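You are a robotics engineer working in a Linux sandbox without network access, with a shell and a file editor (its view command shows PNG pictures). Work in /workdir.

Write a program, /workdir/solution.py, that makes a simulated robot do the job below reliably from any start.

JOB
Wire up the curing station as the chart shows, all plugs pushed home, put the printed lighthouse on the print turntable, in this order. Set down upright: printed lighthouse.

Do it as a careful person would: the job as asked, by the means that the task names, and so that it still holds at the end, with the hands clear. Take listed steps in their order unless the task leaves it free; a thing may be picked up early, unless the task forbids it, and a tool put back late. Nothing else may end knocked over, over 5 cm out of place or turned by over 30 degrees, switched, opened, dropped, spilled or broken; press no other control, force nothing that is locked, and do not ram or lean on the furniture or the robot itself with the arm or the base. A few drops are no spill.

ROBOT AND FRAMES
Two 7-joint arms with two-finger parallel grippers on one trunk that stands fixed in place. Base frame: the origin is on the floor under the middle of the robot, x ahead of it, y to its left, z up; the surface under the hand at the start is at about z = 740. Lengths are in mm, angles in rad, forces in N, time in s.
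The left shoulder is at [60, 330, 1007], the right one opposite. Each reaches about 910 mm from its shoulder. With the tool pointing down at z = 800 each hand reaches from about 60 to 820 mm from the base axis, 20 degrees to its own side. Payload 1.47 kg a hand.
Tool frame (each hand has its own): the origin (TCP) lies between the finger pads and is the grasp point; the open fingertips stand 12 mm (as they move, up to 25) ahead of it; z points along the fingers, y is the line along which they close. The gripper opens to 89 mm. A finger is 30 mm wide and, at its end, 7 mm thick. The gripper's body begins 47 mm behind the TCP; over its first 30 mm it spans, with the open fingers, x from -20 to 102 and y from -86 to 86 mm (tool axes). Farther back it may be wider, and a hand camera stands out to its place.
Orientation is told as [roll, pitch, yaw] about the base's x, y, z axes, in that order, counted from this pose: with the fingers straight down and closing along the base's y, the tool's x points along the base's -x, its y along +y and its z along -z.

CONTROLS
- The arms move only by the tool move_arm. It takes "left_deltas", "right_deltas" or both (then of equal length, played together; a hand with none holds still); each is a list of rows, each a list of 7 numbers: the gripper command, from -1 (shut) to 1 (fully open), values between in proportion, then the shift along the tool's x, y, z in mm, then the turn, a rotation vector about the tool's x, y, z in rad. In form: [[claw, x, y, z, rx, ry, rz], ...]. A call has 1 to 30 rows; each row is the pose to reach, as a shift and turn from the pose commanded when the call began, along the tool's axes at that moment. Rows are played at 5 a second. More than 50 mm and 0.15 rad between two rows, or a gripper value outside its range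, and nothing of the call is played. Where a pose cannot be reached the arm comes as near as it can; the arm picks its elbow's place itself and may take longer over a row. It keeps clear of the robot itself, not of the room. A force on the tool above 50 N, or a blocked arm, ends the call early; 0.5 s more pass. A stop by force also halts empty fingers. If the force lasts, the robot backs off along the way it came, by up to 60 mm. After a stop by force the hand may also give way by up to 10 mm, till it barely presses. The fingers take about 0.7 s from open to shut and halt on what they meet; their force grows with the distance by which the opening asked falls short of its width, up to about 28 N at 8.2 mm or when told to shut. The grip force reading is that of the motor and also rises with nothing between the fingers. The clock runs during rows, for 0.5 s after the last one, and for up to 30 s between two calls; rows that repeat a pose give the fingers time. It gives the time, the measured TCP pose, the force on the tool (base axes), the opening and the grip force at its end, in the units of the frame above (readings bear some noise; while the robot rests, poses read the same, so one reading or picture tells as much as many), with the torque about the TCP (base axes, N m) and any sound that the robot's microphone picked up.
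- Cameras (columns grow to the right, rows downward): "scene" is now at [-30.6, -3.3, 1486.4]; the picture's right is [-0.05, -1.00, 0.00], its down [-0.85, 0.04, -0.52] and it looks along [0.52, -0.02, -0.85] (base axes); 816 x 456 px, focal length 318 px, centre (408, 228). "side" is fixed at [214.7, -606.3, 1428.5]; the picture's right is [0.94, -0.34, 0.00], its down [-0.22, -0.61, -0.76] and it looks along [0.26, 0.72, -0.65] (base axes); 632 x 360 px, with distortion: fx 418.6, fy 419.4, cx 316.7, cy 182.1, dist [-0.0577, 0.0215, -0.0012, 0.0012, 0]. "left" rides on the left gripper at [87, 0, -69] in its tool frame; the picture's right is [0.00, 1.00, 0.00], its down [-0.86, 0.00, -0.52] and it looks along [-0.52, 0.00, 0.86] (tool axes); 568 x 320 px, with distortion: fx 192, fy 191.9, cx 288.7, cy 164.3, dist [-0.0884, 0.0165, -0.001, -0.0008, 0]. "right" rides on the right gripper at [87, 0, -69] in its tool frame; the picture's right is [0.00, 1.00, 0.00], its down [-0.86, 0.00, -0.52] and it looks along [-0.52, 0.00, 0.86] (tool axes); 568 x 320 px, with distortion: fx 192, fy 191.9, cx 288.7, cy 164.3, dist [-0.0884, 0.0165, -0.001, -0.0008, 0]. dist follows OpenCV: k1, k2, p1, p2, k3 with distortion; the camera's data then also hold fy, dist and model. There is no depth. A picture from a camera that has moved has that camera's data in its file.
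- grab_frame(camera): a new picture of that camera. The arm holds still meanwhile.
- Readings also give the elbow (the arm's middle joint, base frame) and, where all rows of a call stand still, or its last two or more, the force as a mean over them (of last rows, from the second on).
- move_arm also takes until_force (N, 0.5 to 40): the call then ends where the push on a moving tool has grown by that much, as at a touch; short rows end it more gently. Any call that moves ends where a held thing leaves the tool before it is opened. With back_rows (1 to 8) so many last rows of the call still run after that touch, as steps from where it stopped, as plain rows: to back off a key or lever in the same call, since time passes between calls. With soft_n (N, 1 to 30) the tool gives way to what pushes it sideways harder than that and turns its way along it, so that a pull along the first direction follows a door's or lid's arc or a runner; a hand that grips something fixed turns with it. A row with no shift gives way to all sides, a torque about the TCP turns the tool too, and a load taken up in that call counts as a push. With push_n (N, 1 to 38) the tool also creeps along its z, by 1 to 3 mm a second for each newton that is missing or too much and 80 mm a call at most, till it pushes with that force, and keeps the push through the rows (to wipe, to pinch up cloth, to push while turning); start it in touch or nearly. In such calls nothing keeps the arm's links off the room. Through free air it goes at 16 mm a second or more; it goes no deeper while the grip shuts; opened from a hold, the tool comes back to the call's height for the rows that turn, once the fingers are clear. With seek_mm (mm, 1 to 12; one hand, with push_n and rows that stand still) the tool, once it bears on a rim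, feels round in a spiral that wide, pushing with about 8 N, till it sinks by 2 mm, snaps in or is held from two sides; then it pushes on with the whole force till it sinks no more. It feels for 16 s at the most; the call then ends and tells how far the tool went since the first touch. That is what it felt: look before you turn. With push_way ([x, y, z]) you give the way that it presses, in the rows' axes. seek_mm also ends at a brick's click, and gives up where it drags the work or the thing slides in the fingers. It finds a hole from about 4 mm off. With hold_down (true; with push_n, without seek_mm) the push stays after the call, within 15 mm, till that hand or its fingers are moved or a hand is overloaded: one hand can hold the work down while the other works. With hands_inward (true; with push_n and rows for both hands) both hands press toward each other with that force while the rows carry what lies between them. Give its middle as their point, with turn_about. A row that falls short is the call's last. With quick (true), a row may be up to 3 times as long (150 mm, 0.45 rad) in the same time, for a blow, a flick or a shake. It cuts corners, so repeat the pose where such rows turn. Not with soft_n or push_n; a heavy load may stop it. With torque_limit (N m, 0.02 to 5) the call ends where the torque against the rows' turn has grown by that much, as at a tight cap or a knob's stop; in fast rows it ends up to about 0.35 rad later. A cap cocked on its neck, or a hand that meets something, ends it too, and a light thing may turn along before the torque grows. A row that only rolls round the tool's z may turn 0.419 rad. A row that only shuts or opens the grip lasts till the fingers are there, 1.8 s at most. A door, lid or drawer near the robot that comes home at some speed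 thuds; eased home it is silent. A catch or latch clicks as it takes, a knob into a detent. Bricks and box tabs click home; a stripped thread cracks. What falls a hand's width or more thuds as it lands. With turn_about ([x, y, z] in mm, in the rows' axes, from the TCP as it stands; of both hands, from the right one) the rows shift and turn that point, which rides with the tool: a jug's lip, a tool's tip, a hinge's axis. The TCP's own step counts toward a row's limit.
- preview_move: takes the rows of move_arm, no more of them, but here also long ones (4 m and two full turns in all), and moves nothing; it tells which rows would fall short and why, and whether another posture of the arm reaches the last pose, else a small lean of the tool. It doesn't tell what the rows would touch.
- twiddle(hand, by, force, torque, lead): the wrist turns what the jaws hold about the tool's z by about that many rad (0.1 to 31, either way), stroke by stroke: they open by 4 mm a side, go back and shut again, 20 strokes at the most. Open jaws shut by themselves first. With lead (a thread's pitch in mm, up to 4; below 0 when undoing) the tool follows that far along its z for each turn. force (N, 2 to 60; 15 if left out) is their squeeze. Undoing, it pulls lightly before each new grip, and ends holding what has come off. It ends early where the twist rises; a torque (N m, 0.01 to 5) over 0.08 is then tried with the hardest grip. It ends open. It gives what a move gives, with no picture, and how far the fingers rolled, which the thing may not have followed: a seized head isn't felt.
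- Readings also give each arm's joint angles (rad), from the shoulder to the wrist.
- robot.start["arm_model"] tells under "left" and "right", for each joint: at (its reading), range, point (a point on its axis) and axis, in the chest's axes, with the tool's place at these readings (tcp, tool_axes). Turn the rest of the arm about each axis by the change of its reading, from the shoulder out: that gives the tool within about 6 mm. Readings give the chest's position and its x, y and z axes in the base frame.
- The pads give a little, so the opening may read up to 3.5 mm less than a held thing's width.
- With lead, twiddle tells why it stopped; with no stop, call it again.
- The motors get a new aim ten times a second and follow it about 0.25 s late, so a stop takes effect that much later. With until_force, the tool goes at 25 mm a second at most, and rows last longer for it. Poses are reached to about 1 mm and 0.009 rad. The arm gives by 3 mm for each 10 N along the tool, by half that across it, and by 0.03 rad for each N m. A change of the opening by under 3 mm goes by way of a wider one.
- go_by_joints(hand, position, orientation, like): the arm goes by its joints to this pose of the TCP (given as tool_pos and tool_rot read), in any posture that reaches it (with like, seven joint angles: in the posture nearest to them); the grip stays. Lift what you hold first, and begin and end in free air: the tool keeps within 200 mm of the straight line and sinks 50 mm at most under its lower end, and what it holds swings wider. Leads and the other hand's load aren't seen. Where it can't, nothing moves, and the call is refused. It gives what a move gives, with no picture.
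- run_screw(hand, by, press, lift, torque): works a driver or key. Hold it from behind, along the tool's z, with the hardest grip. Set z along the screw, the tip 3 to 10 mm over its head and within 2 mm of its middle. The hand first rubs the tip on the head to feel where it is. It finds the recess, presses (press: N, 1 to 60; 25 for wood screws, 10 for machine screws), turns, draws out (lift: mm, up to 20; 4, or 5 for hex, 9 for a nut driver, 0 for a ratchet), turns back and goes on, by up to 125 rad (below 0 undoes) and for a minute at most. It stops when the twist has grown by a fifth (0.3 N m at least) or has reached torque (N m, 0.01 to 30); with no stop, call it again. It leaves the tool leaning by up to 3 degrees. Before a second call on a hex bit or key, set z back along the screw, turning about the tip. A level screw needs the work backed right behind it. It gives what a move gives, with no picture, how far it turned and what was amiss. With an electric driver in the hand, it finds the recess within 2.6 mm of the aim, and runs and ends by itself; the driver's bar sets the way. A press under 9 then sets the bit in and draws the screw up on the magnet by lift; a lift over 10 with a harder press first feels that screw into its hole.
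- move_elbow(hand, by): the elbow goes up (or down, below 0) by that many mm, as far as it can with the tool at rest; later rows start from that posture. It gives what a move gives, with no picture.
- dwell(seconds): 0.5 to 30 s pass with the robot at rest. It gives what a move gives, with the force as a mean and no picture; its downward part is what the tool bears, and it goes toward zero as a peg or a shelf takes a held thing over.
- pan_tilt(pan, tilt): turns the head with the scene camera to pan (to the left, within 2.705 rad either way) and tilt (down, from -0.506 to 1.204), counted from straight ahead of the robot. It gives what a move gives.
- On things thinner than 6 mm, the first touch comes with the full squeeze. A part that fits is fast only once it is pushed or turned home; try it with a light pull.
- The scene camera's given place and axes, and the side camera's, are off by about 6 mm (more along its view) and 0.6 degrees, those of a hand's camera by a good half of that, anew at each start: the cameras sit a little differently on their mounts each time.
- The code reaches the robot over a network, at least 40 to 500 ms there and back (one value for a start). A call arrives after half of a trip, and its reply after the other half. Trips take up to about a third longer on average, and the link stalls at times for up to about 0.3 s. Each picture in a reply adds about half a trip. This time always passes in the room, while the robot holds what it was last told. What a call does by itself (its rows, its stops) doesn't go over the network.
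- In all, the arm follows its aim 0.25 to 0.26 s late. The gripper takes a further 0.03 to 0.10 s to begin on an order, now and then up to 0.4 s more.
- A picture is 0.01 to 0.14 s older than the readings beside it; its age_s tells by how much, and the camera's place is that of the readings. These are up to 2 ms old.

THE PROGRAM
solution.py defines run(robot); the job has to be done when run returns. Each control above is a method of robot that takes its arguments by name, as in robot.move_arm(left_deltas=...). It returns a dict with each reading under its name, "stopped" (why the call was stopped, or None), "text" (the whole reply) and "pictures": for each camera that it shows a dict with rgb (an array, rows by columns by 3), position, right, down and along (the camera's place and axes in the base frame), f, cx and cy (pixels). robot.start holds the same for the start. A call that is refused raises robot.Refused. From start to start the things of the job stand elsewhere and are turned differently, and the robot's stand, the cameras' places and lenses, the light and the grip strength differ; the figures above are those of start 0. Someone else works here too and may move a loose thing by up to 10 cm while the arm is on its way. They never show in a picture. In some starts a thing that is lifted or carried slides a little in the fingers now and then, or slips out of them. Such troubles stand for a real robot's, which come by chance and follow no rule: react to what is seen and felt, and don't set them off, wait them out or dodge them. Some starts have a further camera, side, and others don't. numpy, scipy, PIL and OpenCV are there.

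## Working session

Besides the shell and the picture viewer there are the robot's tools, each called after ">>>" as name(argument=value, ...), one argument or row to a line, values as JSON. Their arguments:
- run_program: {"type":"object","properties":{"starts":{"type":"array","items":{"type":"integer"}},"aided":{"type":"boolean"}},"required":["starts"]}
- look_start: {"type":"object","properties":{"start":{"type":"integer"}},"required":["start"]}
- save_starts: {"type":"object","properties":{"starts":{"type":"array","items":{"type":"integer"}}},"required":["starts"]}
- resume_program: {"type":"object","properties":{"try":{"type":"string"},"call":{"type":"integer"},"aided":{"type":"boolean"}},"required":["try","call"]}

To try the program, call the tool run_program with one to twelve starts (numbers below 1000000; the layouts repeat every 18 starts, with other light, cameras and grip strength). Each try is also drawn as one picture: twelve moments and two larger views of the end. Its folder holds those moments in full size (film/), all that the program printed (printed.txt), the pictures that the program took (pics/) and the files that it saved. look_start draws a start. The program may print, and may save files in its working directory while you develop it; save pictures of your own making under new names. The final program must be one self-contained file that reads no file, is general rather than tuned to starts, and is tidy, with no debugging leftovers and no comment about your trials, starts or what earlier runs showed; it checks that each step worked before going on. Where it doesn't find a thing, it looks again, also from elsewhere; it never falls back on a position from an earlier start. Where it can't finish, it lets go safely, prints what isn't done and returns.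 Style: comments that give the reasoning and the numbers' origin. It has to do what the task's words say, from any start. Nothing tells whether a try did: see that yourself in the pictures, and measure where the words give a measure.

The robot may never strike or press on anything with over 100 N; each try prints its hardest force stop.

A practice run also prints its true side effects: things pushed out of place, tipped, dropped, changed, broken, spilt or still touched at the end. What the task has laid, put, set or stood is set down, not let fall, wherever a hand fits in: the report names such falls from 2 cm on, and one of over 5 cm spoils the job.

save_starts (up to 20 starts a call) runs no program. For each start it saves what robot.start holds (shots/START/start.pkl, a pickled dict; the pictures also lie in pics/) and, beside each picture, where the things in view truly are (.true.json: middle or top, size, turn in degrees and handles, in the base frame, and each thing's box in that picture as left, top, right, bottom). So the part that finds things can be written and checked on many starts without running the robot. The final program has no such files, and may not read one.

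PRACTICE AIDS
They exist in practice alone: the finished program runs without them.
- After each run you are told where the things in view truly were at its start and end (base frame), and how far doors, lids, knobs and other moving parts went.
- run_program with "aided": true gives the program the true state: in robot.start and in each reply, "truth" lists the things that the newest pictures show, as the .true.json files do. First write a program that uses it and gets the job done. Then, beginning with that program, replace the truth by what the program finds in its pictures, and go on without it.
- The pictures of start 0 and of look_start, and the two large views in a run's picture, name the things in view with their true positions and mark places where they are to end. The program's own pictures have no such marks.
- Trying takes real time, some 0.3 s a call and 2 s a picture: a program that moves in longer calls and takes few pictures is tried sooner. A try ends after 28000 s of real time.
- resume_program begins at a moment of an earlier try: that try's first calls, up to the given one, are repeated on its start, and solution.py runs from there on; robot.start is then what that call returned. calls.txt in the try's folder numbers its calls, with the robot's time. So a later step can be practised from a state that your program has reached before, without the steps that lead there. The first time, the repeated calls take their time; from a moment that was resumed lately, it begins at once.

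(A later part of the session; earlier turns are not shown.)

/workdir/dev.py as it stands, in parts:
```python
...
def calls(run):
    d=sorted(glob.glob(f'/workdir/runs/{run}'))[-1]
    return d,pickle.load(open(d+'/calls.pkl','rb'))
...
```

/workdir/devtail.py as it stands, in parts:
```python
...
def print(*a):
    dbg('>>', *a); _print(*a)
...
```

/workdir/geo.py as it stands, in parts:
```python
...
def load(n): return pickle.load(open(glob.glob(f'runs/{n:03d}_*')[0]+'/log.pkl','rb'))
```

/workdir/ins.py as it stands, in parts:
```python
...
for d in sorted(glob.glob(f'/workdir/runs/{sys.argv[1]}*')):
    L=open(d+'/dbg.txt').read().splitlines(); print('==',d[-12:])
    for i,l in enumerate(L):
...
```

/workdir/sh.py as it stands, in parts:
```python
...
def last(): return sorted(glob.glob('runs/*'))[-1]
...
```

View /workdir/v/m365.png

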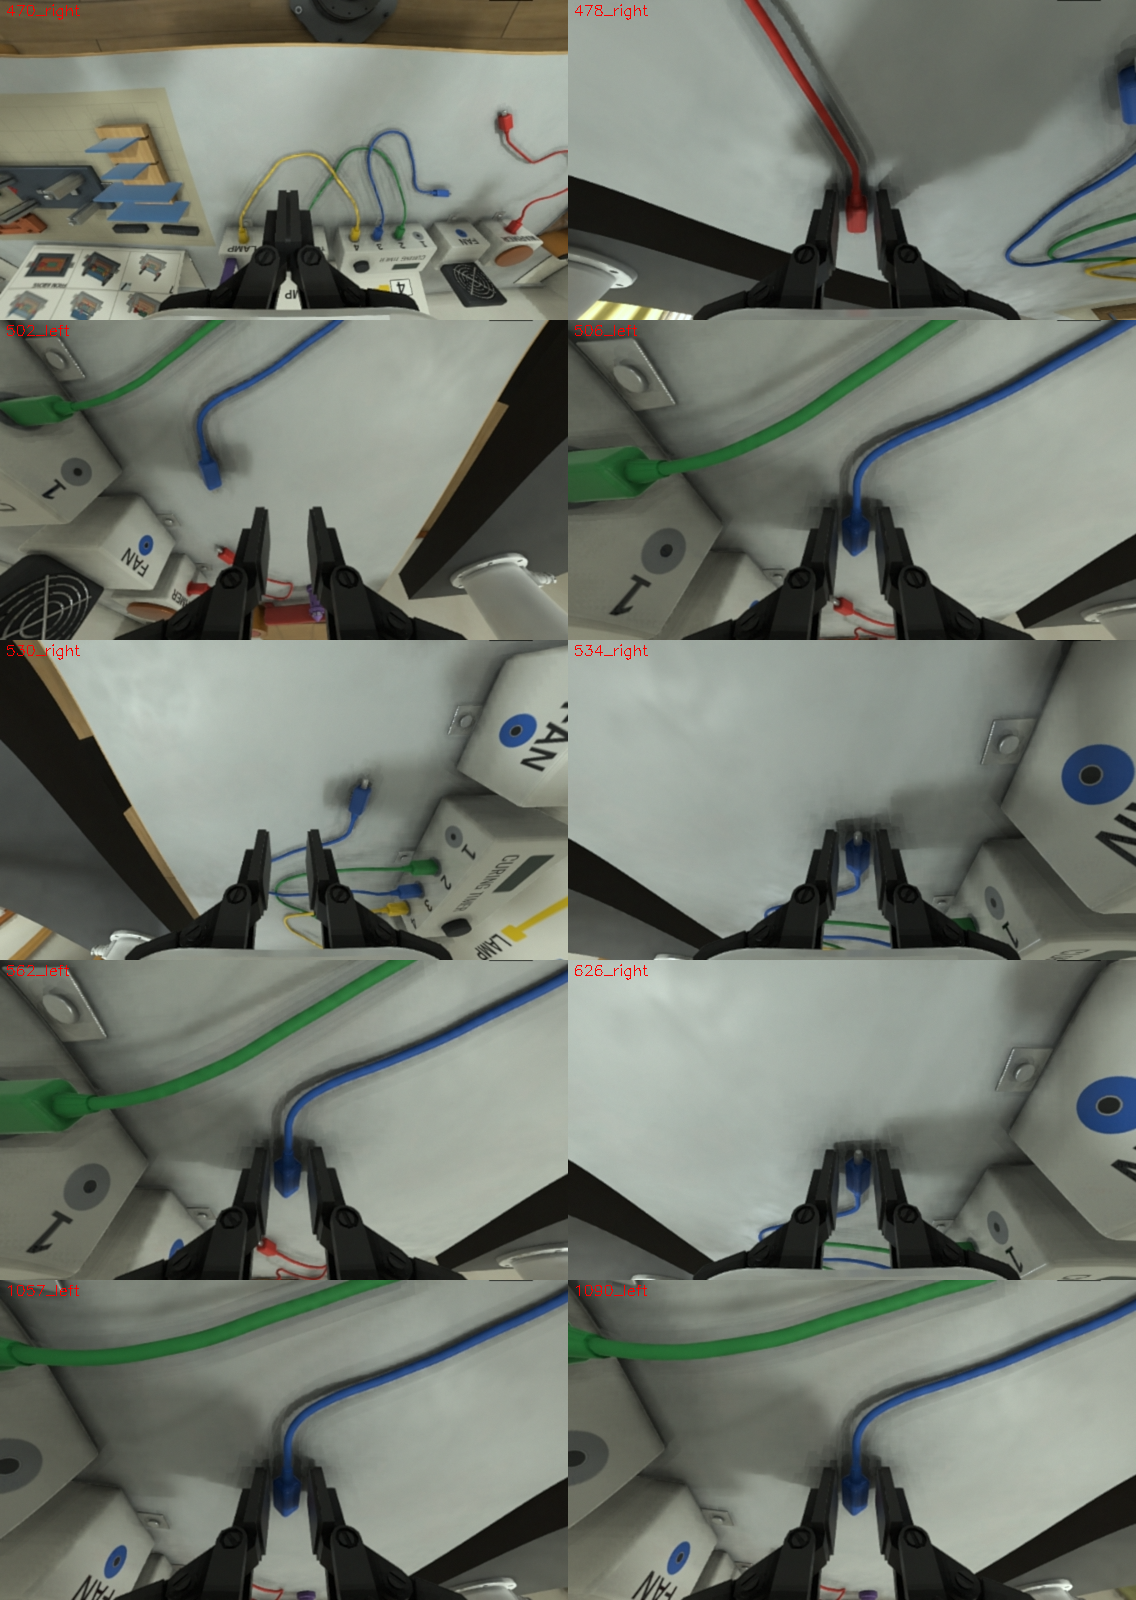

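```bash
cd /workdir && cat > t_short.py <<'E'
import pickle,glob,numpy as np,re,sys
np.set_printoptions(precision=2,suppress=True,linewidth=200)
for f in sorted(sum((glob.glob(f'runs/{r}_*/calls.pkl') for r in sys.argv[1:]),[])):
    log=pickle.load(open(f,'rb'))
    for k,(n,kw,r) in enumerate(log):
        if n=='move_arm':
            keys=[x for x in r if 'joints' in x or 'short' in x]
            if keys:
                print(f.split('/')[1],k,round(r['clock']),{x:str(r[x])[:110] for x in keys})
                for h in ('left','right'):
                    if any(h in x for x in keys): print('      ',h,r[h+'_tool_pos'],r[h+'_tool_rot'],r[h+'_joint angles'],'before',log[k-1][2].get(h+'_joint angles'))
E
python3 t_short.py 025 029 031 | cut -c1-260 | head -80
python3 - <<'E'
import pickle
s=pickle.load(open('/workdir/shots/1000/start.pkl','rb'))
import pprint; pprint.pprint(s['arm_model'],width=200)
E
```

```text
025_start324 1 2 {"left joints allow a turn about the tool's z of": '[1.222, -6.283]', "right joints allow a turn about the tool's z of": '[6.283, -1.222]'}
       left [330.3, 398.5, 1050.9] [0.0, 0.0, 0.0] [0.881, -1.023, -0.672, 2.349, -0.564, 1.681, -2.721] before [1.112, -0.625, -0.435, 2.094, -0.248, 1.623, -2.403]
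       right [332.2, -402.5, 1051.0] [0.002, 0.0, 0.0] [0.621, -0.874, -0.572, 2.363, -0.428, 1.566, -2.911] before [0.728, -0.134, -0.213, 1.932, -0.03, 1.342, -2.62]
025_start324 4 6 {"left joints allow a turn about the tool's z of": '[0.873, -6.283]', "right joints allow a turn about the tool's z of": '[6.283, -1.222]'}
       left [433.5, 172.1, 877.7] [0.0, -0.498, -0.404] [1.265, -0.445, -1.038, 2.74, -1.148, 0.298, -2.311] before None
       right [329.1, -399.3, 1049.7] [0.0, 0.0, 0.0] [0.651, -0.899, -0.579, 2.374, -0.443, 1.578, -2.882] before None
025_start324 6 9 {"left joints allow a turn about the tool's z of": '[0.524, -6.109]', "right joints allow a turn about the tool's z of": '[6.283, -1.222]'}
       left [521.4, 132.5, 839.3] [-0.002, -0.101, 0.339] [1.361, 0.405, -0.967, 2.152, 0.403, 0.716, -2.66] before None
       right [329.2, -399.1, 1049.7] [0.0, 0.0, 0.002] [0.682, -0.913, -0.593, 2.37, -0.459, 1.59, -2.861] before None
025_start324 8 12 {"left joints allow a turn about the tool's z of": '[0.175, -6.283]', "right joints allow a turn about the tool's z of": '[6.283, -1.222]'}
       left [479.9, -8.1, 901.3] [0.002, 0.0, -0.213] [1.408, 0.41, -0.829, 1.852, 0.347, 1.031, -2.916] before None
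       right [330.3, -400.0, 1050.1] [0.0, 0.0, 0.0] [0.682, -0.911, -0.597, 2.368, -0.459, 1.59, -2.862] before None
025_start324 10 14 {"left joints allow a turn about the tool's z of": '[0.698, -6.283]', "right joints allow a turn about the tool's z of": '[6.283, -1.222]'}
       left [498.1, 73.6, 837.3] [0.0, -0.347, -0.01] [1.606, 0.346, -1.009, 2.346, 0.25, 0.335, -2.709] before None
       right [329.2, -400.1, 1049.6] [0.0, 0.0, 0.0] [0.681, -0.915, -0.595, 2.37, -0.459, 1.59, -2.862] before None
025_start324 12 16 {"left joints allow a turn about the tool's z of": '[0.0, -6.283]', "right joints allow a turn about the tool's z of": '[6.283, -1.222]'}
       left [405.8, 275.0, 912.7] [-0.002, -0.007, 0.005] [3.058, 0.353, -2.908, 2.55, 0.099, 0.93, -3.06] before None
       right [330.7, -399.6, 1050.1] [0.0, 0.0, 0.0] [0.684, -0.909, -0.595, 2.367, -0.459, 1.59, -2.862] before None
025_start324 13 18 {"left joints allow a turn about the tool's z of": '[0.0, -6.283]', "right joints allow a turn about the tool's z of": '[6.283, -1.222]'}
       left [399.4, 285.2, 927.3] [0.009, 0.002, 0.014] [3.037, 0.396, -2.913, 2.538, 0.094, 0.995, -3.074] before [3.058, 0.353, -2.908, 2.55, 0.099, 0.93, -3.06]
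       right [343.5, -367.8, 1029.7] [-0.005, -0.065, 0.047] [0.712, -0.922, -0.572, 2.464, -0.471, 1.461, -2.822] before [0.684, -0.909, -0.595, 2.367, -0.459, 1.59, -2.862]
025_start324 14 20 {"left joints allow a turn about the tool's z of": '[0.873, -6.283]'}
       left [400.4, 284.1, 1039.5] [0.0, -0.003, 0.904] [2.531, 0.579, -2.562, 2.264, 0.307, 1.384, -2.405] before [3.037, 0.396, -2.913, 2.538, 0.094, 0.995, -3.074]
025_start324 15 21 {"left joints allow a turn about the tool's z of": '[0.349, -6.283]'}
       left [331.0, 401.6, 1049.0] [-0.002, -0.003, 0.904] [2.484, 0.728, -2.861, 2.396, 0.187, 1.452, -2.705] before [2.531, 0.579, -2.562, 2.264, 0.307, 1.384, -2.405]
025_start324 17 26 {"right joints allow a turn about the tool's z of": '[6.283, -1.222]'}
       right [329.4, -399.2, 1049.5] [0.004, 0.005, 0.004] [0.682, -0.909, -0.597, 2.368, -0.456, 1.592, -2.866] before [0.712, -0.922, -0.572, 2.464, -0.471, 1.461, -2.822]
025_start324 18 28 {"left joints allow a turn about the tool's z of": '[1.222, -6.283]', "right joints allow a turn about the tool's z of": '[6.283, -0.873]'}
       left [329.9, 400.0, 1050.1] [0.005, -0.004, 0.002] [0.913, -1.051, -0.681, 2.351, -0.59, 1.7, -2.697] before [0.916, -1.047, -0.688, 2.344, -0.583, 1.703, -2.7]
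       right [435.6, -134.1, 879.8] [-0.005, -0.501, 0.401] [0.927, -0.239, -0.559, 2.733, -0.775, 0.154, -2.452] before [0.682, -0.909, -0.597, 2.368, -0.456, 1.592, -2.866]
025_start324 20 32 {"left joints allow a turn about the tool's z of": '[1.222, -6.283]', "right joints allow a turn about the tool's z of": '[6.109, -0.698]'}
       left [329.7, 400.1, 1049.2] [-0.004, -0.005, 0.002] [0.911, -1.056, -0.684, 2.353, -0.588, 1.696, -2.698] before None
       right [517.8, -106.7, 836.5] [0.007, -0.096, -0.349] [0.944, 0.297, -0.483, 2.131, 0.11, 0.679, -2.393] before None
025_start324 22 34 {"left joints allow a turn about the tool's z of": '[1.222, -6.283]', "right joints allow a turn about the tool's z of": '[6.283, -0.349]'}
       left [330.1, 399.5, 1050.6] [0.005, 0.003, -0.007] [0.918, -1.044, -0.684, 2.344, -0.586, 1.705, -2.704] before None
       right [479.6, 32.5, 899.9] [-0.004, 0.002, 0.202] [1.012, 0.363, -0.34, 1.789, 0.136, 1.016, -2.723] before None
025_start324 24 36 {"left joints allow a turn about the tool's z of": '[1.222, -6.283]', "right joints allow a turn about the tool's z of": '[6.283, -0.873]'}
       left [330.1, 400.4, 1050.3] [-0.004, 0.004, 0.002] [0.916, -1.045, -0.688, 2.342, -0.583, 1.703, -2.702] before None
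       right [499.4, -47.8, 838.9] [-0.002, -0.351, 0.0] [1.187, 0.257, -0.579, 2.285, -0.197, 0.363, -2.325] before None
025_start324 26 38 {"left joints allow a turn about the tool's z of": '[1.222, -6.283]', "right joints allow a turn about the tool's z of": '[6.109, -1.047]'}
       left [329.5, 399.9, 1050.0] [0.005, -0.005, 0.0] [0.911, -1.052, -0.679, 2.353, -0.588, 1.7, -2.697] before None
       right [408.8, -249.0, 913.1] [0.003, -0.005, 0.0] [1.005, -0.422, -0.742, 2.512, -0.34, 0.972, -2.637] before None
025_start324 27 40 {"right joints allow a turn about the tool's z of": '[5.585, -0.698]'}
       right [384.8, -103.2, 917.2] [-0.002, 0.005, 0.0] [1.19, -0.213, -0.562, 2.382, -0.136, 0.949, -2.423] before [1.005, -0.422, -0.742, 2.512, -0.34, 0.972, -2.637]
025_start324 28 43 {"left joints allow a turn about the tool's z of": '[1.222, -5.585]'}
       left [382.6, 136.8, 914.6] [0.002, 0.002, 0.0] [1.4, -0.363, -0.82, 2.447, -0.321, 0.976, -2.342] before [0.911, -1.052, -0.679, 2.353, -0.588, 1.7, -2.697]
025_start324 31 49 {"left joints allow a turn about the tool's z of": '[0.873, -6.109]', "right joints allow a turn about the tool's z of": '[6.283, -1.222]'}
       left [408.3, 296.0, 925.1] [-0.003, 0.0, 0.002] [1.129, -0.623, -0.939, 2.492, -0.55, 1.114, -2.587] before None
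       right [328.2, -400.2, 1050.6] [0.0, -0.004, 0.0] [0.775, -0.97, -0.632, 2.363, -0.513, 1.634, -2.794] before None
025_start324 34 51 {"left joints allow a turn about the tool's z of": '[0.873, -6.283]', "right joints allow a turn about the tool's z of": '[6.283, -1.222]'}
       left [327.5, 312.2, 882.0] [-0.005, -0.126, 0.003] [0.799, -0.969, -0.773, 2.899, -0.763, 1.045, -2.489] before None
       right [330.4, -399.8, 1049.6] [-0.002, -0.002, 0.0] [0.778, -0.963, -0.637, 2.361, -0.515, 1.628, -2.796] before None
025_start324 35 54 {"left joints allow a turn about the tool's z of": '[0.698, -6.283]'}
       left [324.7, 313.8, 832.4] [0.004, -0.115, -0.007] [0.808, -0.826, -0.918, 2.964, -0.902, 0.853, -2.456] before [0.799, -0.969, -0.773, 2.899, -0.763, 1.045, -2.489]
025_start324 37 57 {"left joints allow a turn about the tool's z of": '[0.873, -6.283]'}
       left [326.6, 312.5, 778.7] [-0.002, -0.121, 0.004] [0.901, -0.51, -1.122, 2.981, -1.051, 0.503, -2.368] before None
025_start324 39 58 {"left joints allow a turn about the tool's z of": '[0.873, -6.283]'}
       left [326.7, 312.5, 778.9] [-0.002, -0.122, 0.004] [0.901, -0.511, -1.121, 2.983, -1.051, 0.503, -2.368] before None
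025_start324 40 59 {"left joints allow a turn about the tool's z of": '[0.873, -6.283]'}
       left [326.8, 312.5, 779.1] [-0.002, -0.122, 0.004] [0.899, -0.511, -1.121, 2.983, -1.051, 0.503, -2.368] before [0.901, -0.511, -1.121, 2.983, -1.051, 0.503, -2.368]
025_start324 41 62 {"left joints allow a turn about the tool's z of": '[0.524, -6.283]'}
       left [388.6, 400.2, 801.1] [0.005, -0.12, 0.002] [0.99, -0.534, -1.367, 2.752, -0.955, 0.606, -2.688] before [0.899, -0.511, -1.121, 2.983, -1.051, 0.503, -2.368]
025_start324 42 65 {"left joints allow a turn about the tool's z of": '[0.524, -6.283]'}
       left [388.6, 400.2, 779.3] [0.005, -0.12, 0.002] [1.122, -0.449, -1.529, 2.752, -0.986, 0.49, -2.667] before [0.99, -0.534, -1.367, 2.752, -0.955, 0.606, -2.688]
025_start324 43 66 {"left joints allow a turn about the tool's z of": '[0.524, -6.283]'}
       left [388.5, 400.2, 779.3] [0.005, -0.12, 0.002] [1.122, -0.449, -1.529, 2.752, -0.986, 0.49, -2.667] before [1.122, -0.449, -1.529, 2.752, -0.986, 0.49, -2.667]
025_start324 44 67 {"left joints allow a turn about the tool's z of": '[0.524, -6.283]'}
       left [388.6, 400.9, 835.2] [0.005, -0.12, 0.002] [0.873, -0.649, -1.194, 2.735, -0.894, 0.763, -2.719] before [1.122, -0.449, -1.529, 2.752, -0.986, 0.49, -2.667]
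025_start324 46 68 {"left joints allow a turn about the tool's z of": '[0.524, -6.283]'}
       left [386.7, 400.9, 878.5] [0.005, -0.12, 0.002] [0.798, -0.766, -1.031, 2.698, -0.815, 0.939, -2.749] before None
025_start324 47 71 {"left joints allow a turn about the tool's z of": '[1.222, -5.585]'}
       left [386.2, 134.5, 917.3] [-0.002, 0.003, -0.002] [1.372, -0.339, -0.794, 2.429, -0.286, 0.976, -2.374] before [0.798, -0.766, -1.031, 2.698, -0.815, 0.939, -2.749]
025_start324 48 73 {"right joints allow a turn about the tool's z of": '[5.585, -0.698]'}
       right [385.5, -103.2, 913.8] [-0.004, -0.002, 0.0] [1.192, -0.208, -0.565, 2.389, -0.141, 0.934, -2.421] before [0.778, -0.965, -0.637, 2.361, -0.515, 1.628, -2.796]
025_start324 52 88 {"left joints allow a turn about the tool's z of": '[0.524, -6.283]', "right joints allow a turn about the tool's z of": '[6.283, -1.222]'}
       left [475.8, 205.8, 820.5] [0.0, -0.161, 0.302] [1.246, 0.106, -0.92, 2.487, -0.026, 0.461, -2.482] before None
       right [326.8, -404.2, 1050.7] [0.005, 0.0, 0.0] [0.768, -0.977, -0.637, 2.361, -0.513, 1.639, -2.808] before None
025_start324 54 90 {"left joints allow a turn about the tool's z of": '[0.524, -6.283]'}
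       left [476.5, 204.3, 792.2] [0.002, -0.119, 0.302] [1.183, 0.239, -0.838, 2.457, 0.239, 0.442, -2.681] before None
025_start324 55 92 {"left joints allow a turn about the tool's z of": '[0.698, -6.283]'}
{'left': {'at': [1.10828, -0.75695, -0.70773, 2.22564, -0.46269, 1.54217, -2.57488],
          'axis': [[0.0, 0.0, -1.0], [0.8949, 0.4462, 0.0], [0.3064, -0.6145, -0.727], [0.4691, 0.762, -0.4464], [-0.8435, 0.5363, 0.029], [0.5365, 0.8439, -0.0003], [0.0005, 0.0001, 1.0]],
          'point': [[60.0, 330.0, 0.0], [60.0, 330.0, 0.0], [-29.8, 510.1, 213.0], [13.7, 499.3, 240.4], [322.9, 343.8, 299.8], [322.9, 343.8, 299.8], [387.0, 303.0, 202.8]],
          'range': [[-3.05433, 3.05433], [-2.02458, 2.05949], [-3.05433, 3.05433], [-0.05236, 3.15905], [-3.05433, 3.05433], [-1.65806, 3.10669], [-3.05433, 3.05433]],
          'slides': [False, False, False, False, False, False, False],
          'tcp': [386.9, 303.0, 53.0],
          'tool_axes': [[-1.0, -0.0005, 0.0005], [-0.0004, 1.0, -0.0001], [-0.0005, -0.0001, -1.0]]},
 'right': {'at': [0.62116, -0.17872, 0.06807, 1.96943, 0.01239, 1.35054, -2.45655],
           'axis': [[0.0, 0.0, 1.0], [-0.582, 0.8132, 0.0], [-0.1446, -0.1035, 0.9841], [-0.6351, 0.7724, -0.0121], [0.7555, 0.6177, -0.2184], [-0.633, 0.7741, 0.0], [0.0001, 0.0001, -1.0]],
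           'point': [[60.0, -330.0, 0.0], [60.0, -330.0, 0.0], [17.6, -360.3, 288.3], [57.5, -327.4, 297.6], [328.7, -104.4, 298.5], [328.7, -104.4, 298.5], [387.5, -56.3, 201.5]],
           'range': [[-3.05433, 3.05433], [-2.02458, 2.05949], [-3.05433, 3.05433], [-0.05236, 3.15905], [-3.05433, 3.05433], [-1.65806, 3.10669], [-3.05433, 3.05433]],
           'slides': [False, False, False, False, False, False, False],
           'tcp': [387.5, -56.3, 51.7],
           'tool_axes': [[-1.0, -0.0004, -0.0001], [-0.0004, 1.0, 0.0001], [0.0001, 0.0001, -1.0]]}}Traceback (most recent call last):
  File "/workdir/t_short.py", line 11, in <module>
    if any(h in x for x in keys): print('      ',h,r[h+'_tool_pos'],r[h+'_tool_rot'],r[h+'_joint angles'],'before',log[k-1][2].get(h+'_joint angles'))
                                  ~~~~~^^^^^^^^^^^^^^^^^^^^^^^^^^^^^^^^^^^^^^^^^^^^^^^^^^^^^^^^^^^^^^^^^^^^^^^^^^^^^^^^^^^^^^^^^^^^^^^^^^^^^^^^^^^^^^^
BrokenPipeError: [Errno 32] Broken pipe
```

```bash
cd /workdir && cat > t_short.py <<'E'
import pickle,glob,numpy as np,re,sys
from collections import Counter
np.set_printoptions(precision=2,suppress=True,linewidth=200)
C=Counter()
for f in sorted(sum((glob.glob(f'runs/{r}_*/calls.pkl') for r in sys.argv[1:]),[])):
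    log=pickle.load(open(f,'rb'))
    for k,(n,kw,r) in enumerate(log):
        if n in('move_arm','preview_move'):
            for x in r: C[n,x]+=1
for k,v in C.items():
    if v<3000: print(k,v)
E
python3 t_short.py 025 029 031; grep -c "fell short" runs/02[59]*/dbg.txt runs/031*/dbg.txt | grep -v ":0"; grep -c UNWIND runs/02[59]*/dbg.txt runs/031*/dbg.txt | tr '\n' ' ' | sed 's/runs\///g; s/\/dbg.txt//g'
```

```text
('move_arm', 'left hand out of reach, approached as far as the arm can') 5
('preview_move', 'stopped') 659
('preview_move', 'text') 659
('preview_move', 'every row is in reach') 470
('preview_move', 'pictures') 659
('move_arm', 'left_mean force') 1303
('move_arm', 'right_mean force') 1303
('move_arm', 'stopped in row 13 (left hand)') 114
('move_arm', 'stopped in row 7 (left hand)') 17
('move_arm', 'heard') 288
('move_arm', 'stopped in row 12 (right hand)') 45
('move_arm', 'stopped in row 10 (left hand)') 5
('move_arm', 'the left tool went since the first touch') 8
('move_arm', 'stopped in row 1 (left hand)') 8
('move_arm', 'stopped in row 14 (left hand)') 21
('move_arm', 'stopped in row 10 (right hand)') 8
('move_arm', 'the right tool went since the first touch') 12
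('move_arm', 'stopped in row 1 (right hand)') 12
('move_arm', 'stopped in row 6 (left hand)') 5
('move_arm', 'stopped in row 13 (right hand)') 89
('move_arm', 'stopped in row 5 (right hand)') 3
('preview_move', 'right hand would fall short') 175
('move_arm', 'stopped in row 17 (right hand)') 19
('move_arm', 'stopped in row 8 (left hand)') 1
('move_arm', 'stopped in row 12 (left hand)') 50
('preview_move', 'left hand would fall short') 14
('move_arm', 'stopped in row 17 (left hand)') 1
('move_arm', 'stopped in row 7 (right hand)') 17
('move_arm', 'stops so far') 238
('move_arm', 'stopped in row 11 (left hand)') 10
('move_arm', 'stopped in row 18 (right hand)') 7
('move_arm', 'stopped in row 6 (right hand)') 13
('move_arm', 'stopped in row 14 (right hand)') 8
('move_arm', 'stopped in row 8 (right hand)') 1
('move_arm', 'stopped in row 16 (right hand)') 9
('move_arm', 'stopped in row 11 (right hand)') 13
('move_arm', 'stopped in row 9 (right hand)') 1
('move_arm', 'right hand out of reach, approached as far as the arm can') 7
('move_arm', 'stopped in row 2 (left hand)') 1
('move_arm', 'stopped in row 19 (right hand)') 1
('move_arm', 'stopped in row 15 (left hand)') 1
('move_arm', 'stopped in row 25 (right hand)') 1
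('move_arm', 'stopped in row 2 (right hand)') 1
('move_arm', 'stopped in row 5 (left hand)') 1
runs/029_start347/dbg.txt:1
runs/031_start348/dbg.txt:1
runs/031_start350/dbg.txt:2
025_start324:1 025_start325:2 025_start326:2 025_start327:0 025_start328:1 025_start329:0 025_start330:0 025_start331:0 025_start332:0 025_start333:0 025_start334:2 025_start335:0 029_start336:1 029_start337:0 029_start338:0 029_start339:1 029_start340:0 029_start341:0 029_start342:0 029_start343:1 029_start344:1 029_start345:0 029_start346:1 029_start347:0 031_start348:0 031_start349:0 031_start350:0 031_start351:0 031_start352:1 031_start353:1 031_start354:0 031_start355:0 031_start356:1 031_start357:0 031_start358:1 031_start359:0 
```

```bash
cd /workdir && cat > t_short.py <<'E'
import pickle,glob,numpy as np,re,sys
np.set_printoptions(precision=2,suppress=True,linewidth=200)
for f in sorted(sum((glob.glob(f'runs/{r}_*/calls.pkl') for r in sys.argv[1:]),[])):
    log=pickle.load(open(f,'rb')); last=None
    for k,(n,kw,r) in enumerate(log):
        if n=='move_arm':
            for h in ('left','right'):
                key=f'{h} hand out of reach, approached as far as the arm can'
                if key in r:
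                    print(f.split('/')[1],k,h,str(r[key])[:170])
                    print('      from',last[h+'_tool_pos'],last[h+'_tool_rot'],last[h+'_joint angles'])
                    print('      to  ',r[h+'_tool_pos'],r[h+'_tool_rot'],r[h+'_joint angles'])
        if 'left_joint angles' in r: last=r
E
python3 t_short.py 025 029 031; python3 - <<'E'
import pickle,glob
from collections import Counter
import re
C=Counter()
for f in glob.glob('/workdir/runs/0[23][159]_*/calls.pkl'):
    for n,kw,r in pickle.load(open(f,'rb')):
        if n=='preview_move':
            for k in r:
                if 'short' in k: C[re.sub(r'-?\d+(\.\d+)?','N',str(r[k]))[:300]]+=1
for k,v in C.most_common(8): print(v,k)
E
```

```text
025_start324 13 left row 1 (row 1: joint 1, 7 at its end (1 is at the shoulder); short by 22.0 mm and 0.017 rad)
      from [405.8, 275.0, 912.7] [-0.002, -0.007, 0.005] [3.058, 0.353, -2.908, 2.55, 0.099, 0.93, -3.06]
      to   [399.4, 285.2, 927.3] [0.009, 0.002, 0.014] [3.037, 0.396, -2.913, 2.538, 0.094, 0.995, -3.074]
025_start326 123 left row 3 (row 3: the arm is stretched; short by 8.0 mm and 0.035 rad)
      from [664.4, -56.7, 882.5] [-0.003, -0.121, 0.0] [-2.281, -1.002, 2.557, 0.906, 0.45, 1.237, -2.73]
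      to   [663.2, -55.3, 933.8] [-0.004, -0.084, 0.3] [-2.45, -1.169, 2.576, 0.374, 0.461, 1.59, -2.349]
025_start330 329 right row 6 (row 6: the arm is stretched; short by 8.0 mm and 0.0 rad)
      from [399.2, 80.5, 1019.7] [0.002, 0.0, 0.002] [0.161, 0.258, 0.822, 1.658, -0.194, 1.309, -2.128]
      to   [438.6, 291.9, 881.4] [0.0, -0.115, -0.002] [0.96, 1.23, 0.492, 0.407, -0.567, 1.503, -1.986]
029_start340 8 left row 7 (row 7: joint 1 at its end (1 is at the shoulder); short by 3.0 mm and 0.017 rad)
      from [613.3, 81.5, 839.8] [0.002, -0.103, 0.364] [2.794, -0.874, -2.073, 1.632, -0.939, 1.127, -1.798]
      to   [571.6, -55.4, 898.7] [0.002, -0.002, -0.171] [3.065, -1.25, -1.606, 1.243, -1.258, 1.641, -2.14]
029_start347 75 right row 21 (row 21: joint 1 at its end (1 is at the shoulder); short by 25.0 mm and 0.017 rad)
      from [515.0, 25.1, 793.6] [-0.002, -0.118, -0.236] [2.976, -0.894, -2.082, 1.784, -1.044, 1.037, -1.587]
      to   [362.6, 103.3, 1210.4] [0.007, -0.464, 0.0] [3.06, -0.325, -1.587, 1.36, -0.791, 1.665, -1.806]
031_start348 326 right row 6 (row 6: the arm is stretched; short by 8.0 mm and 0.0 rad)
      from [399.8, 80.3, 1019.8] [-0.004, -0.002, 0.002] [0.161, 0.264, 0.826, 1.651, -0.202, 1.316, -2.122]
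      to   [439.3, 291.8, 886.0] [0.003, -0.118, -0.004] [0.967, 1.239, 0.492, 0.377, -0.571, 1.515, -1.993]
031_start348 327 right row 1 (row 1: the arm is stretched; short by 3.0 mm and 0.0 rad)
      from [439.3, 291.8, 886.0] [0.003, -0.118, -0.004] [0.967, 1.239, 0.492, 0.377, -0.571, 1.515, -1.993]
      to   [437.8, 292.9, 885.6] [0.003, -0.118, -0.004] [0.965, 1.223, 0.475, 0.405, -0.552, 1.503, -1.988]
031_start348 329 right row 1 (row 1: the arm is stretched; short by 4.0 mm and 0.0 rad)
      from [437.9, 292.8, 885.6] [0.003, -0.118, -0.004] [0.965, 1.223, 0.475, 0.405, -0.552, 1.503, -1.988]
      to   [437.7, 291.7, 894.7] [0.005, -0.12, -0.004] [0.979, 1.216, 0.428, 0.384, -0.508, 1.518, -2.0]
031_start350 76 right row 12 (row 12: joint 1 at its end (1 is at the shoulder); short by 6.0 mm and 0.0 rad)
      from [385.0, 94.8, 791.5] [0.0, -0.122, 0.052] [3.035, -0.962, -1.895, 1.958, -1.203, 1.1, -1.506]
      to   [370.0, 130.1, 1009.4] [0.0, -0.224, 0.028] [3.065, -0.698, -1.611, 1.686, -0.929, 1.445, -1.606]
031_start350 78 right row 3 (row 3: joint 1 at its end (1 is at the shoulder); short by 4.0 mm and 0.0 rad)
      from [369.9, 130.1, 1009.4] [0.0, -0.224, 0.028] [3.065, -0.698, -1.611, 1.688, -0.929, 1.445, -1.604]
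      to   [371.3, 131.2, 1005.5] [0.009, -0.225, 0.026] [3.058, -0.703, -1.613, 1.698, -0.935, 1.429, -1.599]
031_start353 13 left row 2 (row 2: joint 1, 7 at its end (1 is at the shoulder); short by 35.0 mm and 0.017 rad)
      from [357.3, 225.2, 915.9] [0.004, -0.003, 0.002] [2.932, 0.548, -2.618, 2.637, 0.309, 1.011, -3.058]
      to   [352.8, 268.5, 950.6] [0.009, -0.002, 0.011] [3.056, 0.607, -2.875, 2.615, 0.157, 1.122, -3.065]
031_start356 13 left row 2 (row 2: joint 1, 7 at its end (1 is at the shoulder); short by 35.0 mm and 0.017 rad)
      from [358.1, 224.9, 914.8] [-0.003, -0.005, -0.005] [2.936, 0.545, -2.623, 2.639, 0.312, 1.004, -3.068]
      to   [351.5, 267.8, 949.6] [0.01, 0.001, 0.01] [3.061, 0.607, -2.876, 2.616, 0.155, 1.124, -3.06]
27 row N, N, N, N (row N: the arm would meet the other arm; short by N mm and N rad; another posture of the arm reaches the last pose)
19 row N, N, N, N (row N: the arm is stretched; short by N mm and N rad; another posture of the arm reaches the last pose)
19 row N, N, N, N, N, N (row N: the arm would meet the other arm; short by N mm and N rad; another posture of the arm reaches the last pose)
11 row N, N, N, N, N, N, N, N, N, N, N, N, N (row N: joint N at its end (N is at the shoulder); short by N mm and N rad; another posture of the arm reaches the last pose)
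10 row N, N, N, N, N (row N: the arm would meet the other arm; short by N mm and N rad; another posture of the arm reaches the last pose)
8 row N, N, N, N, N (row N: joint N at its end (N is at the shoulder); short by N mm and N rad; no clear posture reaches the last pose from here; it does with the tool turned by [N, N, N] rad about the base axes)
8 row N, N, N, N, N, N, N, N, N, N, N, N, N, N, N, N (row N: the arm would meet the other arm; short by N mm and N rad; another posture of the arm reaches the last pose)
8 row N, N, N, N (row N: joint N at its end (N is at the shoulder); short by N mm and N rad; another posture of the arm reaches the last pose)
```

```bash
cd /workdir && cat src/e_bench.py src/e_survey.py; sed -n 1025,1044p runs/032_start365/calls.txt | tr '\n' ';'; sed -n 1000,1024p runs/032_start365/calls.txt | tr '\n' ';'
```

```text
# ---------------------------------------------------------------- what lies on the bench
CELL, BENCH_EDGE = 2.0, -322.0
LEADS_REACH, TOWER_REACH = 440.0, 540.0     # how far to either side these are looked for


def bench_level(z, reach=LEADS_REACH):
    return grid(z * UP, AHEAD, np.arange(-380.0, 0.0, CELL), LEFT, np.arange(-reach, reach, CELL))


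def agreed(views, colours, points, without=None):
    """For each colour, how well all views that see the points agree that it is there.

    A plug's frame given as without is left out.
    """
    shares, hidden = [], []
    for view in views:
        pixels = view.project(points)
        blank = np.zeros(view.rgb.shape[:2], np.float32)
        for part in PLUG.parts if without is not None else ():
            view.paint(blank, without.outer(part), 1.0)
        shares.append([view.at_pixels(view.colour(name), pixels) for name in colours])
        hidden.append([view.at_pixels(np.maximum(view.hidden(name), blank), pixels, 1.0) for name in colours])
    shares, hidden = np.array(shares), np.array(hidden)
    return np.minimum(np.maximum(shares, hidden).min(0), (shares * (1 - hidden)).max(0))


def blobs(layers, levels, blur, count):
    """The middles of the thickest patches in maps of one colour at several levels."""
    # One view alone cannot tell the height, so the lowest is preferred.
    scores = np.array([cv2.GaussianBlur(layer, None, blur / CELL) for layer in layers]) - 0.003 * levels[..., 2]
    best = scores.max(0)
    rows, columns = np.nonzero((best == ndimage.maximum_filter(best, 11)) & (best > 0.2))
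    peaks = sorted(zip(rows, columns), key=lambda cell: -best[cell])[:count]
    return [levels[scores[:, row, column].argmax(), row, column] for row, column in peaks]


def plug_near(views, colour, place):
    """The plug that best explains a blob, and its likeness."""
    yaws = np.radians(np.arange(-180.0, 180.0, 20.0))
    rough = np.array([likeness(views, colour, PLUG, level_frame(*place, yaw)) for yaw in yaws])
    if rough.max() < 0.3:
        return Frame(place), 0.0
    # The body looks the same from both ends; after the fit the strain relief tells them apart.
    fits = [fit_shape(views, colour, PLUG, level_frame(*place, yaws[rough.argmax()] + turn), (6, 6, 3, 0, 0.1, 0.3))
            for turn in (0.0, np.pi)]
    return max(((fit, likeness(views, colour, PLUG, fit)) for fit in fits), key=lambda pair: pair[1])


def seat(y, out=0.0):
    """The frame of a plug that is this far out of home; at home its body is 1 mm off the front."""
    return Frame([-PLUG_HALF_LENGTH - 1.0 - out, y, PIN_Z])


def room_in(view):
    """A function that tells how far places are from all that is neither plain grey nor the lighthouse."""
    odd = (np.ptp(view.balanced, axis=2) > 0.17) | (view.balanced.max(2) < 0.3)
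    odd &= ~ndimage.binary_dilation(view.colour('purple') > 0.15, iterations=2)
    # One view does not tell whether a thing lies flat or is raised, as a tool's handle is.
    points = np.concatenate([bench_level(z, TOWER_REACH) for z in (3.0, 30.0)])
    taken = cKDTree(points[view.at_points(odd.astype(np.float32), points, 1.0) > 0.3, :2])
    return lambda places: taken.query(places[..., :2])[0]


def stands(tower):
    return tower.rise > 1.0


def fit_tower(view, start):
    """The lighthouse's frame near start, on the same floor and standing or lying as that."""
    return fit_shape([view], 'purple', TOWER, start,
                     (0, 10, 10, 0, 0, 0) if stands(start) else (10, 10, 0, 0, 0, 0.2), (12.0, 4.0))


def find_tower(views):
    """The lighthouse's frame: standing or lying on the bench, or standing on the turntable; else None."""
    levels = np.array([bench_level(z, TOWER_REACH) for z in (15.0, 28.0)])
    layers = [agreed(views, ['purple'], level)[0] for level in levels]
    fits = []
    for x, y, z in [place * [1, 1, 0] for place in blobs(layers, levels, 7.0, 2)] + [TURNTABLE]:
        fits.append(fit_shape(views, 'purple', TOWER, Frame([x, y, z], UPRIGHT), (0, 15, 15, 0, 0, 0), (14, 8, 4)))
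        if z > 0 or likeness(views, 'purple', TOWER, fits[-1]) > 0.82:
            break
        # Lying, it rests on the rims of its base and its gallery.
        lying = [level_frame(x, y, 14.5, yaw).nudged([-24.0, 0, 0, 0, 0.07, 0]) for yaw in np.arange(0, 6.2, 0.52)]
        lying.sort(key=lambda frame: -likeness(views, 'purple', TOWER, frame))
        fits += [fit_shape(views, 'purple', TOWER, raised(frame, 1.5), (12, 12, 0, 0, 0, 0.3), (10, 4))
                 for frame in lying[:3]]
    # What seems to be inside the boxes is something on the line of sight to there.
    fits = [fit for fit in fits if fit.place[0] < -10.0 or norm(fit.place - TURNTABLE) < 30.0]
    scores = [likeness(views, 'purple', TOWER, fit) for fit in fits]
    dbg('   tower', [(fit, round(score, 2)) for fit, score in zip(fits, scores)])  #dbg
    return fits[np.argmax(scores)] if max(scores, default=0.0) > 0.62 else None


# ---------------------------------------------------------------- how the leads lie
# A lead's course runs from the nose of one plug to that of the other, in equal links.
LEAD_LENGTH, LINKS, CABLE_RADIUS = 458.0, 36, 1.8
PLUG_TAIL = 24.0            # from a plug's middle to the end of its strain relief
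CABLE_LENGTH = LEAD_LENGTH - 2 * (PLUG_HALF_LENGTH + PLUG_TAIL)


def crossings(first, second):
    """Where two courses (complex x + iy) cross as seen from above: rows of how many links along each it is."""
    apart = second - first[:, None]
    # How far to the left of each link of the one course each point of the other lies.
    of_first = ((first[1:] - first[:-1]).conj()[:, None] * apart[:-1]).imag
    of_second = ((second[:-1] - second[1:]).conj() * apart[:, :-1]).imag
    i, j = np.nonzero((of_first[:, :-1] * of_first[:, 1:] < 0) & (of_second[:-1] * of_second[1:] < 0))
    return np.stack([i + of_second[i, j] / (of_second[i, j] - of_second[i + 1, j]),
                     j + of_first[i, j] / (of_first[i, j] - of_first[i, j + 1])], -1)


def flat(points):
    """Places on the bench as complex numbers."""
    return points[..., 0] + 1j * points[..., 1]


def along(points, links):
    """The points of a course so many links from its start."""
    return np.stack([np.interp(links, range(len(points)), column) for column in points.T], -1)


def evenly(points, count):
    lengths = np.concatenate([[0.0], np.cumsum(np.linalg.norm(np.diff(points, axis=0), axis=1))])
    return along(points, np.interp(np.linspace(0, lengths[-1], count), lengths, range(len(points))))


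def cheapest_way(costs, start, end):
    """The cost and the cells (rows, columns) of the cheapest way across a map of costs."""
    cells = np.arange(costs.size).reshape(costs.shape)
    pairs = ((cells[1:], cells[:-1], 1.0), (cells[:, 1:], cells[:, :-1], 1.0),
             (cells[1:, 1:], cells[:-1, :-1], 1.41), (cells[1:, :-1], cells[:-1, 1:], 1.41))
    here, there = (np.concatenate([pair[k].ravel() for pair in pairs]) for k in (0, 1))
    lengths = np.concatenate([np.full(pair[0].size, pair[2]) for pair in pairs])
    graph = sparse.csr_matrix((lengths * (costs.flat[here] + costs.flat[there]), (here, there)), (costs.size,) * 2)
    totals, before = dijkstra(graph, False, cells[end], return_predecessors=True)
    way = [cells[start]]
    while way[-1] != cells[end]:
        way.append(before[way[-1]])
    return totals[cells[start]], np.unravel_index(way, costs.shape)


def along_sight(view, points, z):
    """The points moved along the view's lines of sight to the height z."""
    eye = view.camera.place
    return eye + (points - eye) * (z - eye[2]) / (points[..., 2:] - eye[2])


def turns(course):
    """The angles between the links of a course."""
    steps = np.diff(flat(course))
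    return np.angle(steps[1:] / steps[:-1])


def distance_to(cells, shape):
    free = np.ones(shape, bool)
    free[cells] = False
    return CELL * ndimage.distance_transform_edt(free)


def spare(line):
    """How much of a cable a line from tail to tail leaves unexplained."""
    return CABLE_LENGTH - np.abs(np.diff(flat(evenly(line, 30)))).sum()


def with_loop(way, costs, shown, ground):
    """A way that is far too short for a cable has cut off a loop, which is put back in here."""
    apart = distance_to(way, costs.shape)
    left_out = apart * shown * (apart < spare(ground[way]) / 2)
    if spare(ground[way]) < 70.0 or left_out.max() < 20.0:
        return ground[way]
    apex = np.unravel_index(left_out.argmax(), costs.shape)
    first, last = np.transpose(way)[[0, -1]]
    _, out = cheapest_way(costs, tuple(first), apex)
    used = (distance_to(out, costs.shape) < 5.0) & (apart > 10.0) & (distance_to(apex, costs.shape) > 10.0)
    cells = tuple(np.hstack([out, cheapest_way(costs + 3.0 * used, apex, tuple(last))[1]]))
    # The loop may run either way round; the cable takes the smoother one.
    line, loop = ground[cells], np.nonzero(apart[cells] > 3.0)[0]
    other = np.concatenate([line[:loop[0]], line[loop[0]:loop[-1]][::-1], line[loop[-1]:]])
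    line = min(line, other, key=lambda line: np.sum(turns(evenly(line, 30)) ** 2))
    return min(ground[way], line, key=lambda line: abs(spare(line)))


def line_in(view, colour, plugs, tails):
    """The way from tail to tail that leaves the colour the least in one view, and its cost."""
    ground = bench_level(CABLE_RADIUS) + 20.0 * AHEAD       # raised things show farther off
    shown = view.at_points(view.colour(colour), ground).clip(0, 1)
    covered, unseen = (view.at_points(gain * view.hidden(colour), ground, 1.0) for gain in (1, 0))
    # A gap is likeliest out of the picture or over the bench's edge, then behind something else.
    gaps = np.where((unseen > 0.5) | (ground[..., 0] < BENCH_EDGE), 0.3, 3.0 - 2.0 * covered)
    ends = [np.unravel_index(np.linalg.norm(ground - end, axis=2).argmin(), shown.shape)
            for end in along_sight(view, tails, CABLE_RADIUS)]
    costs = 0.05 * (1.1 - shown) + gaps * np.clip((0.3 - shown) / 0.2, 0, 1)
    cost, way = cheapest_way(costs, *ends)
    cable = (shown > 0.35) & (covered < 0.5) & (ground[..., 0] > BENCH_EDGE + 10.0)
    for plug in plugs:
        cable &= np.linalg.norm(ground - along_sight(view, plug.place, CABLE_RADIUS), axis=2) > PLUG_TAIL + 8.0
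    line = with_loop(way, costs, cable, ground)
    return cost + 0.05 * max(spare(line) - 40.0, 0.0), line


class Survey:
    """What two or more views show of the leads: plugs, courses, and which lies over which."""
    LEVELS = np.array([bench_level(z) for z in (7.0, 13.0, 20.0, 28.0, 36.0, 46.0)])

    def __init__(self, views, sockets):
        self.views, self.sockets = views, sockets
        self.filled = {y for colour in LEADS for y in sockets[colour]
                       if max(likeness(views, colour, PLUG, seat(y, out)) for out in (0.0, 4.0)) > 0.55}
        layers = np.array([agreed(views, LEADS, level) for level in self.LEVELS]).swapaxes(0, 1)
        self.plugs, self.courses = {}, {}       # both from the end that belongs in the left socket
        for colour, layer in zip(LEADS, layers):
            loose = self.loose_plugs(colour, layer)
            plugs = [seat(y) if y in self.filled else loose.pop() if loose else None for y in sockets[colour]]
            if None in plugs:
                continue
            course = self.trace(colour, plugs)
            # A lead is bent to a U.  It is not twisted if the plug on the U's left goes to the left socket.
            if self.filled.isdisjoint(sockets[colour]) and turns(course).sum() < 0:
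                plugs, course = plugs[::-1], course[::-1]
            self.plugs[colour], self.courses[colour] = plugs, course
        self.below = {}         # for each two leads, the links at which the first passes under the second
        for a, b in itertools.combinations(self.courses, 2):
            met, top = self.first_on_top(a, b)
            self.below[a, b], self.below[b, a] = met[~top, 0], met[top, 1]

    def covered_at(self, colour):
        """The links at which a lead passes under others."""
        return np.concatenate([[]] + [links for (lower, _), links in self.below.items() if lower == colour])

    def loose_plugs(self, colour, layers):
        seated = [seat(y).place for y in self.sockets[colour] if y in self.filled]
        wanted, found = 2 - len(seated), []

        def is_new(place, known):
            # Where one view is blocked, a plug seems to be anywhere on the other's line of sight to it.
            return all(norm(place - other) > 12.0 and norm(along_sight(view, place, other[2]) - other) > 7.0
                       for view in self.views for other in known)

        for place in blobs(layers, self.LEVELS, 4.0, 7):
            if sum(score > 0.8 for score, _ in found) >= wanted:
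                break
            known = seated + [plug.place for _, plug in found]
            if is_new(place, known):
                # A plug that seems raised may as well lie farther off, on the bench.
                places = [place] + [along_sight(view, place, PLUG_HALF_WIDTH) for view in self.views if place[2] > 15.0]
                plug, score = max((plug_near(self.views, colour, start) for start in places),
                                  key=lambda fit: fit[1] - 0.005 * fit[0].place[2])
                if score > 0.55 and is_new(plug.place, known):
                    found.append((score, plug))
        for score, plug in found: dbg('  ', colour, plug, round(score, 2))  #dbg
        return [plug for _, plug in sorted(found, key=lambda pair: -pair[0])[:wanted]]

    def trace(self, colour, plugs):
        """A lead's course.  The view that shows most of it gives its line, the others its height."""
        tails = np.array([plug.outer([-PLUG_TAIL - 4.0, 0.0, 0.0]) for plug in plugs])
        _, line, view = min(((*line_in(view, colour, plugs, tails), view) for view in self.views),
                            key=lambda found: found[0])
        line = evenly(ndimage.gaussian_filter1d(line, 1.5, 0, mode='nearest'), 2 + len(line) // 2)
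        heights = np.arange(CABLE_RADIUS, 48.0, 1.5)
        points = along_sight(view, line[:, None], heights[:, None])
        misses = [1 - np.maximum(other.at_points(other.colour(colour), points) / 0.8,
                                 0.7 * other.at_points(other.hidden(colour), points, 1.0)).clip(0, 1)
                  for other in self.views if other is not view]
        ends = [(row, np.abs(heights - tail[2]).argmin()) for row, tail in zip((0, len(line) - 1), tails)]
        # Where the views cannot tell the height, the cable is taken to sink to the bench.
        _, cells = cheapest_way(np.mean(misses, 0) + 0.5 + 0.006 * heights, *ends)
        cable = ndimage.gaussian_filter1d(points[cells], 1.0, 0, mode='nearest')
        noses = [plug.outer([[PLUG_HALF_LENGTH, 0.0, 0.0], [-PLUG_TAIL, 0.0, 0.0]]) for plug in plugs]
        return evenly(np.concatenate([noses[0], cable, noses[1][::-1]]), LINKS + 1)

    def broken(self, colour, link, reach, other):
        """How clearly the views show the other colour breaking this lead's line near a link."""
        points = along(self.courses[colour], np.clip(link + np.linspace(-reach, reach, 25), 0, LINKS))
        side = np.cross(UP, np.gradient(points, axis=0))
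        side /= np.linalg.norm(side, axis=1, keepdims=True) + 1e-9
        strip = points[:, None] + np.arange(-3.5, 3.6, 0.7)[:, None] * side[:, None]
        total = weights = 1e-9
        for view in self.views:
            own, foreign = (view.at_points(view.colour(name), strip).max(1) for name in (colour, other))
            weight = view.scale_at(points[12]) ** 2 * min(own.max(), foreign.max(), 0.5)
            total += weight * np.max((1 - own / (own.max() + 1e-9)) * np.clip(foreign / 0.3, 0, 1))
            weights += weight
        return total / weights

    def first_on_top(self, first, second):
        """The crossings of two leads, and for each whether the first lead is the upper one."""
        met = crossings(flat(self.courses[first]), flat(self.courses[second]))
        tops = []
        for s, t in met:
            # The stretch that is judged ends halfway to the next crossing of the same two.
            reach = np.clip(0.5 * np.abs(met[met[:, 0] != s, 0] - s).min(initial=9.0), 0.8, 1.6)
            higher = along(self.courses[first], s)[2] - along(self.courses[second], t)[2]
            score = self.broken(second, t, reach, first) - self.broken(first, s, reach, second) + (higher / 10.0) ** 3
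            dbg('      cross', first, second, along(self.courses[first], s).round(), round(higher, 1), round(score, 2))  #dbg
            tops.append(score > 0)
        return met, np.array(tops, bool)


1025 1515.8 s preview_move;1026 1515.9 s preview_move;1027 1516.0 s preview_move;1028 1516.2 s preview_move;1029 1516.3 s preview_move;1030 1520.5 s move_arm;1031 1520.6 s grab_frame;1032 1520.8 s preview_move;1033 1522.0 s move_arm;1034 1522.1 s grab_frame;1035 1523.4 s move_arm;1036 1525.2 s move_arm;1037 1527.0 s move_arm;1038 1527.1 s grab_frame;1039 1528.2 s move_arm;1040 1529.4 s move_arm;1041 1530.8 s move_arm;1042 1532.0 s move_arm;1043 1536.2 s move_arm;1044 1537.2 s move_arm;1000 1495.3 s move_arm;1001 1495.4 s grab_frame;1002 1496.7 s move_arm;1003 1498.5 s move_arm;1004 1500.5 s move_arm;1005 1500.6 s grab_frame;1006 1501.7 s move_arm;1007 1502.9 s move_arm;1008 1504.3 s move_arm;1009 1505.9 s move_arm;1010 1507.1 s move_arm;1011 1510.9 s move_arm;1012 1513.1 s move_arm;1013 1513.2 s grab_frame;1014 1513.4 s grab_frame;1015 1514.4 s preview_move;1016 1514.5 s preview_move;1017 1514.8 s preview_move;1018 1514.9 s preview_move;1019 1515.0 s preview_move;1020 1515.2 s preview_move;1021 1515.3 s preview_move;1022 1515.5 s preview_move;1023 1515.6 s preview_move;1024 1515.7 s preview_move;
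```

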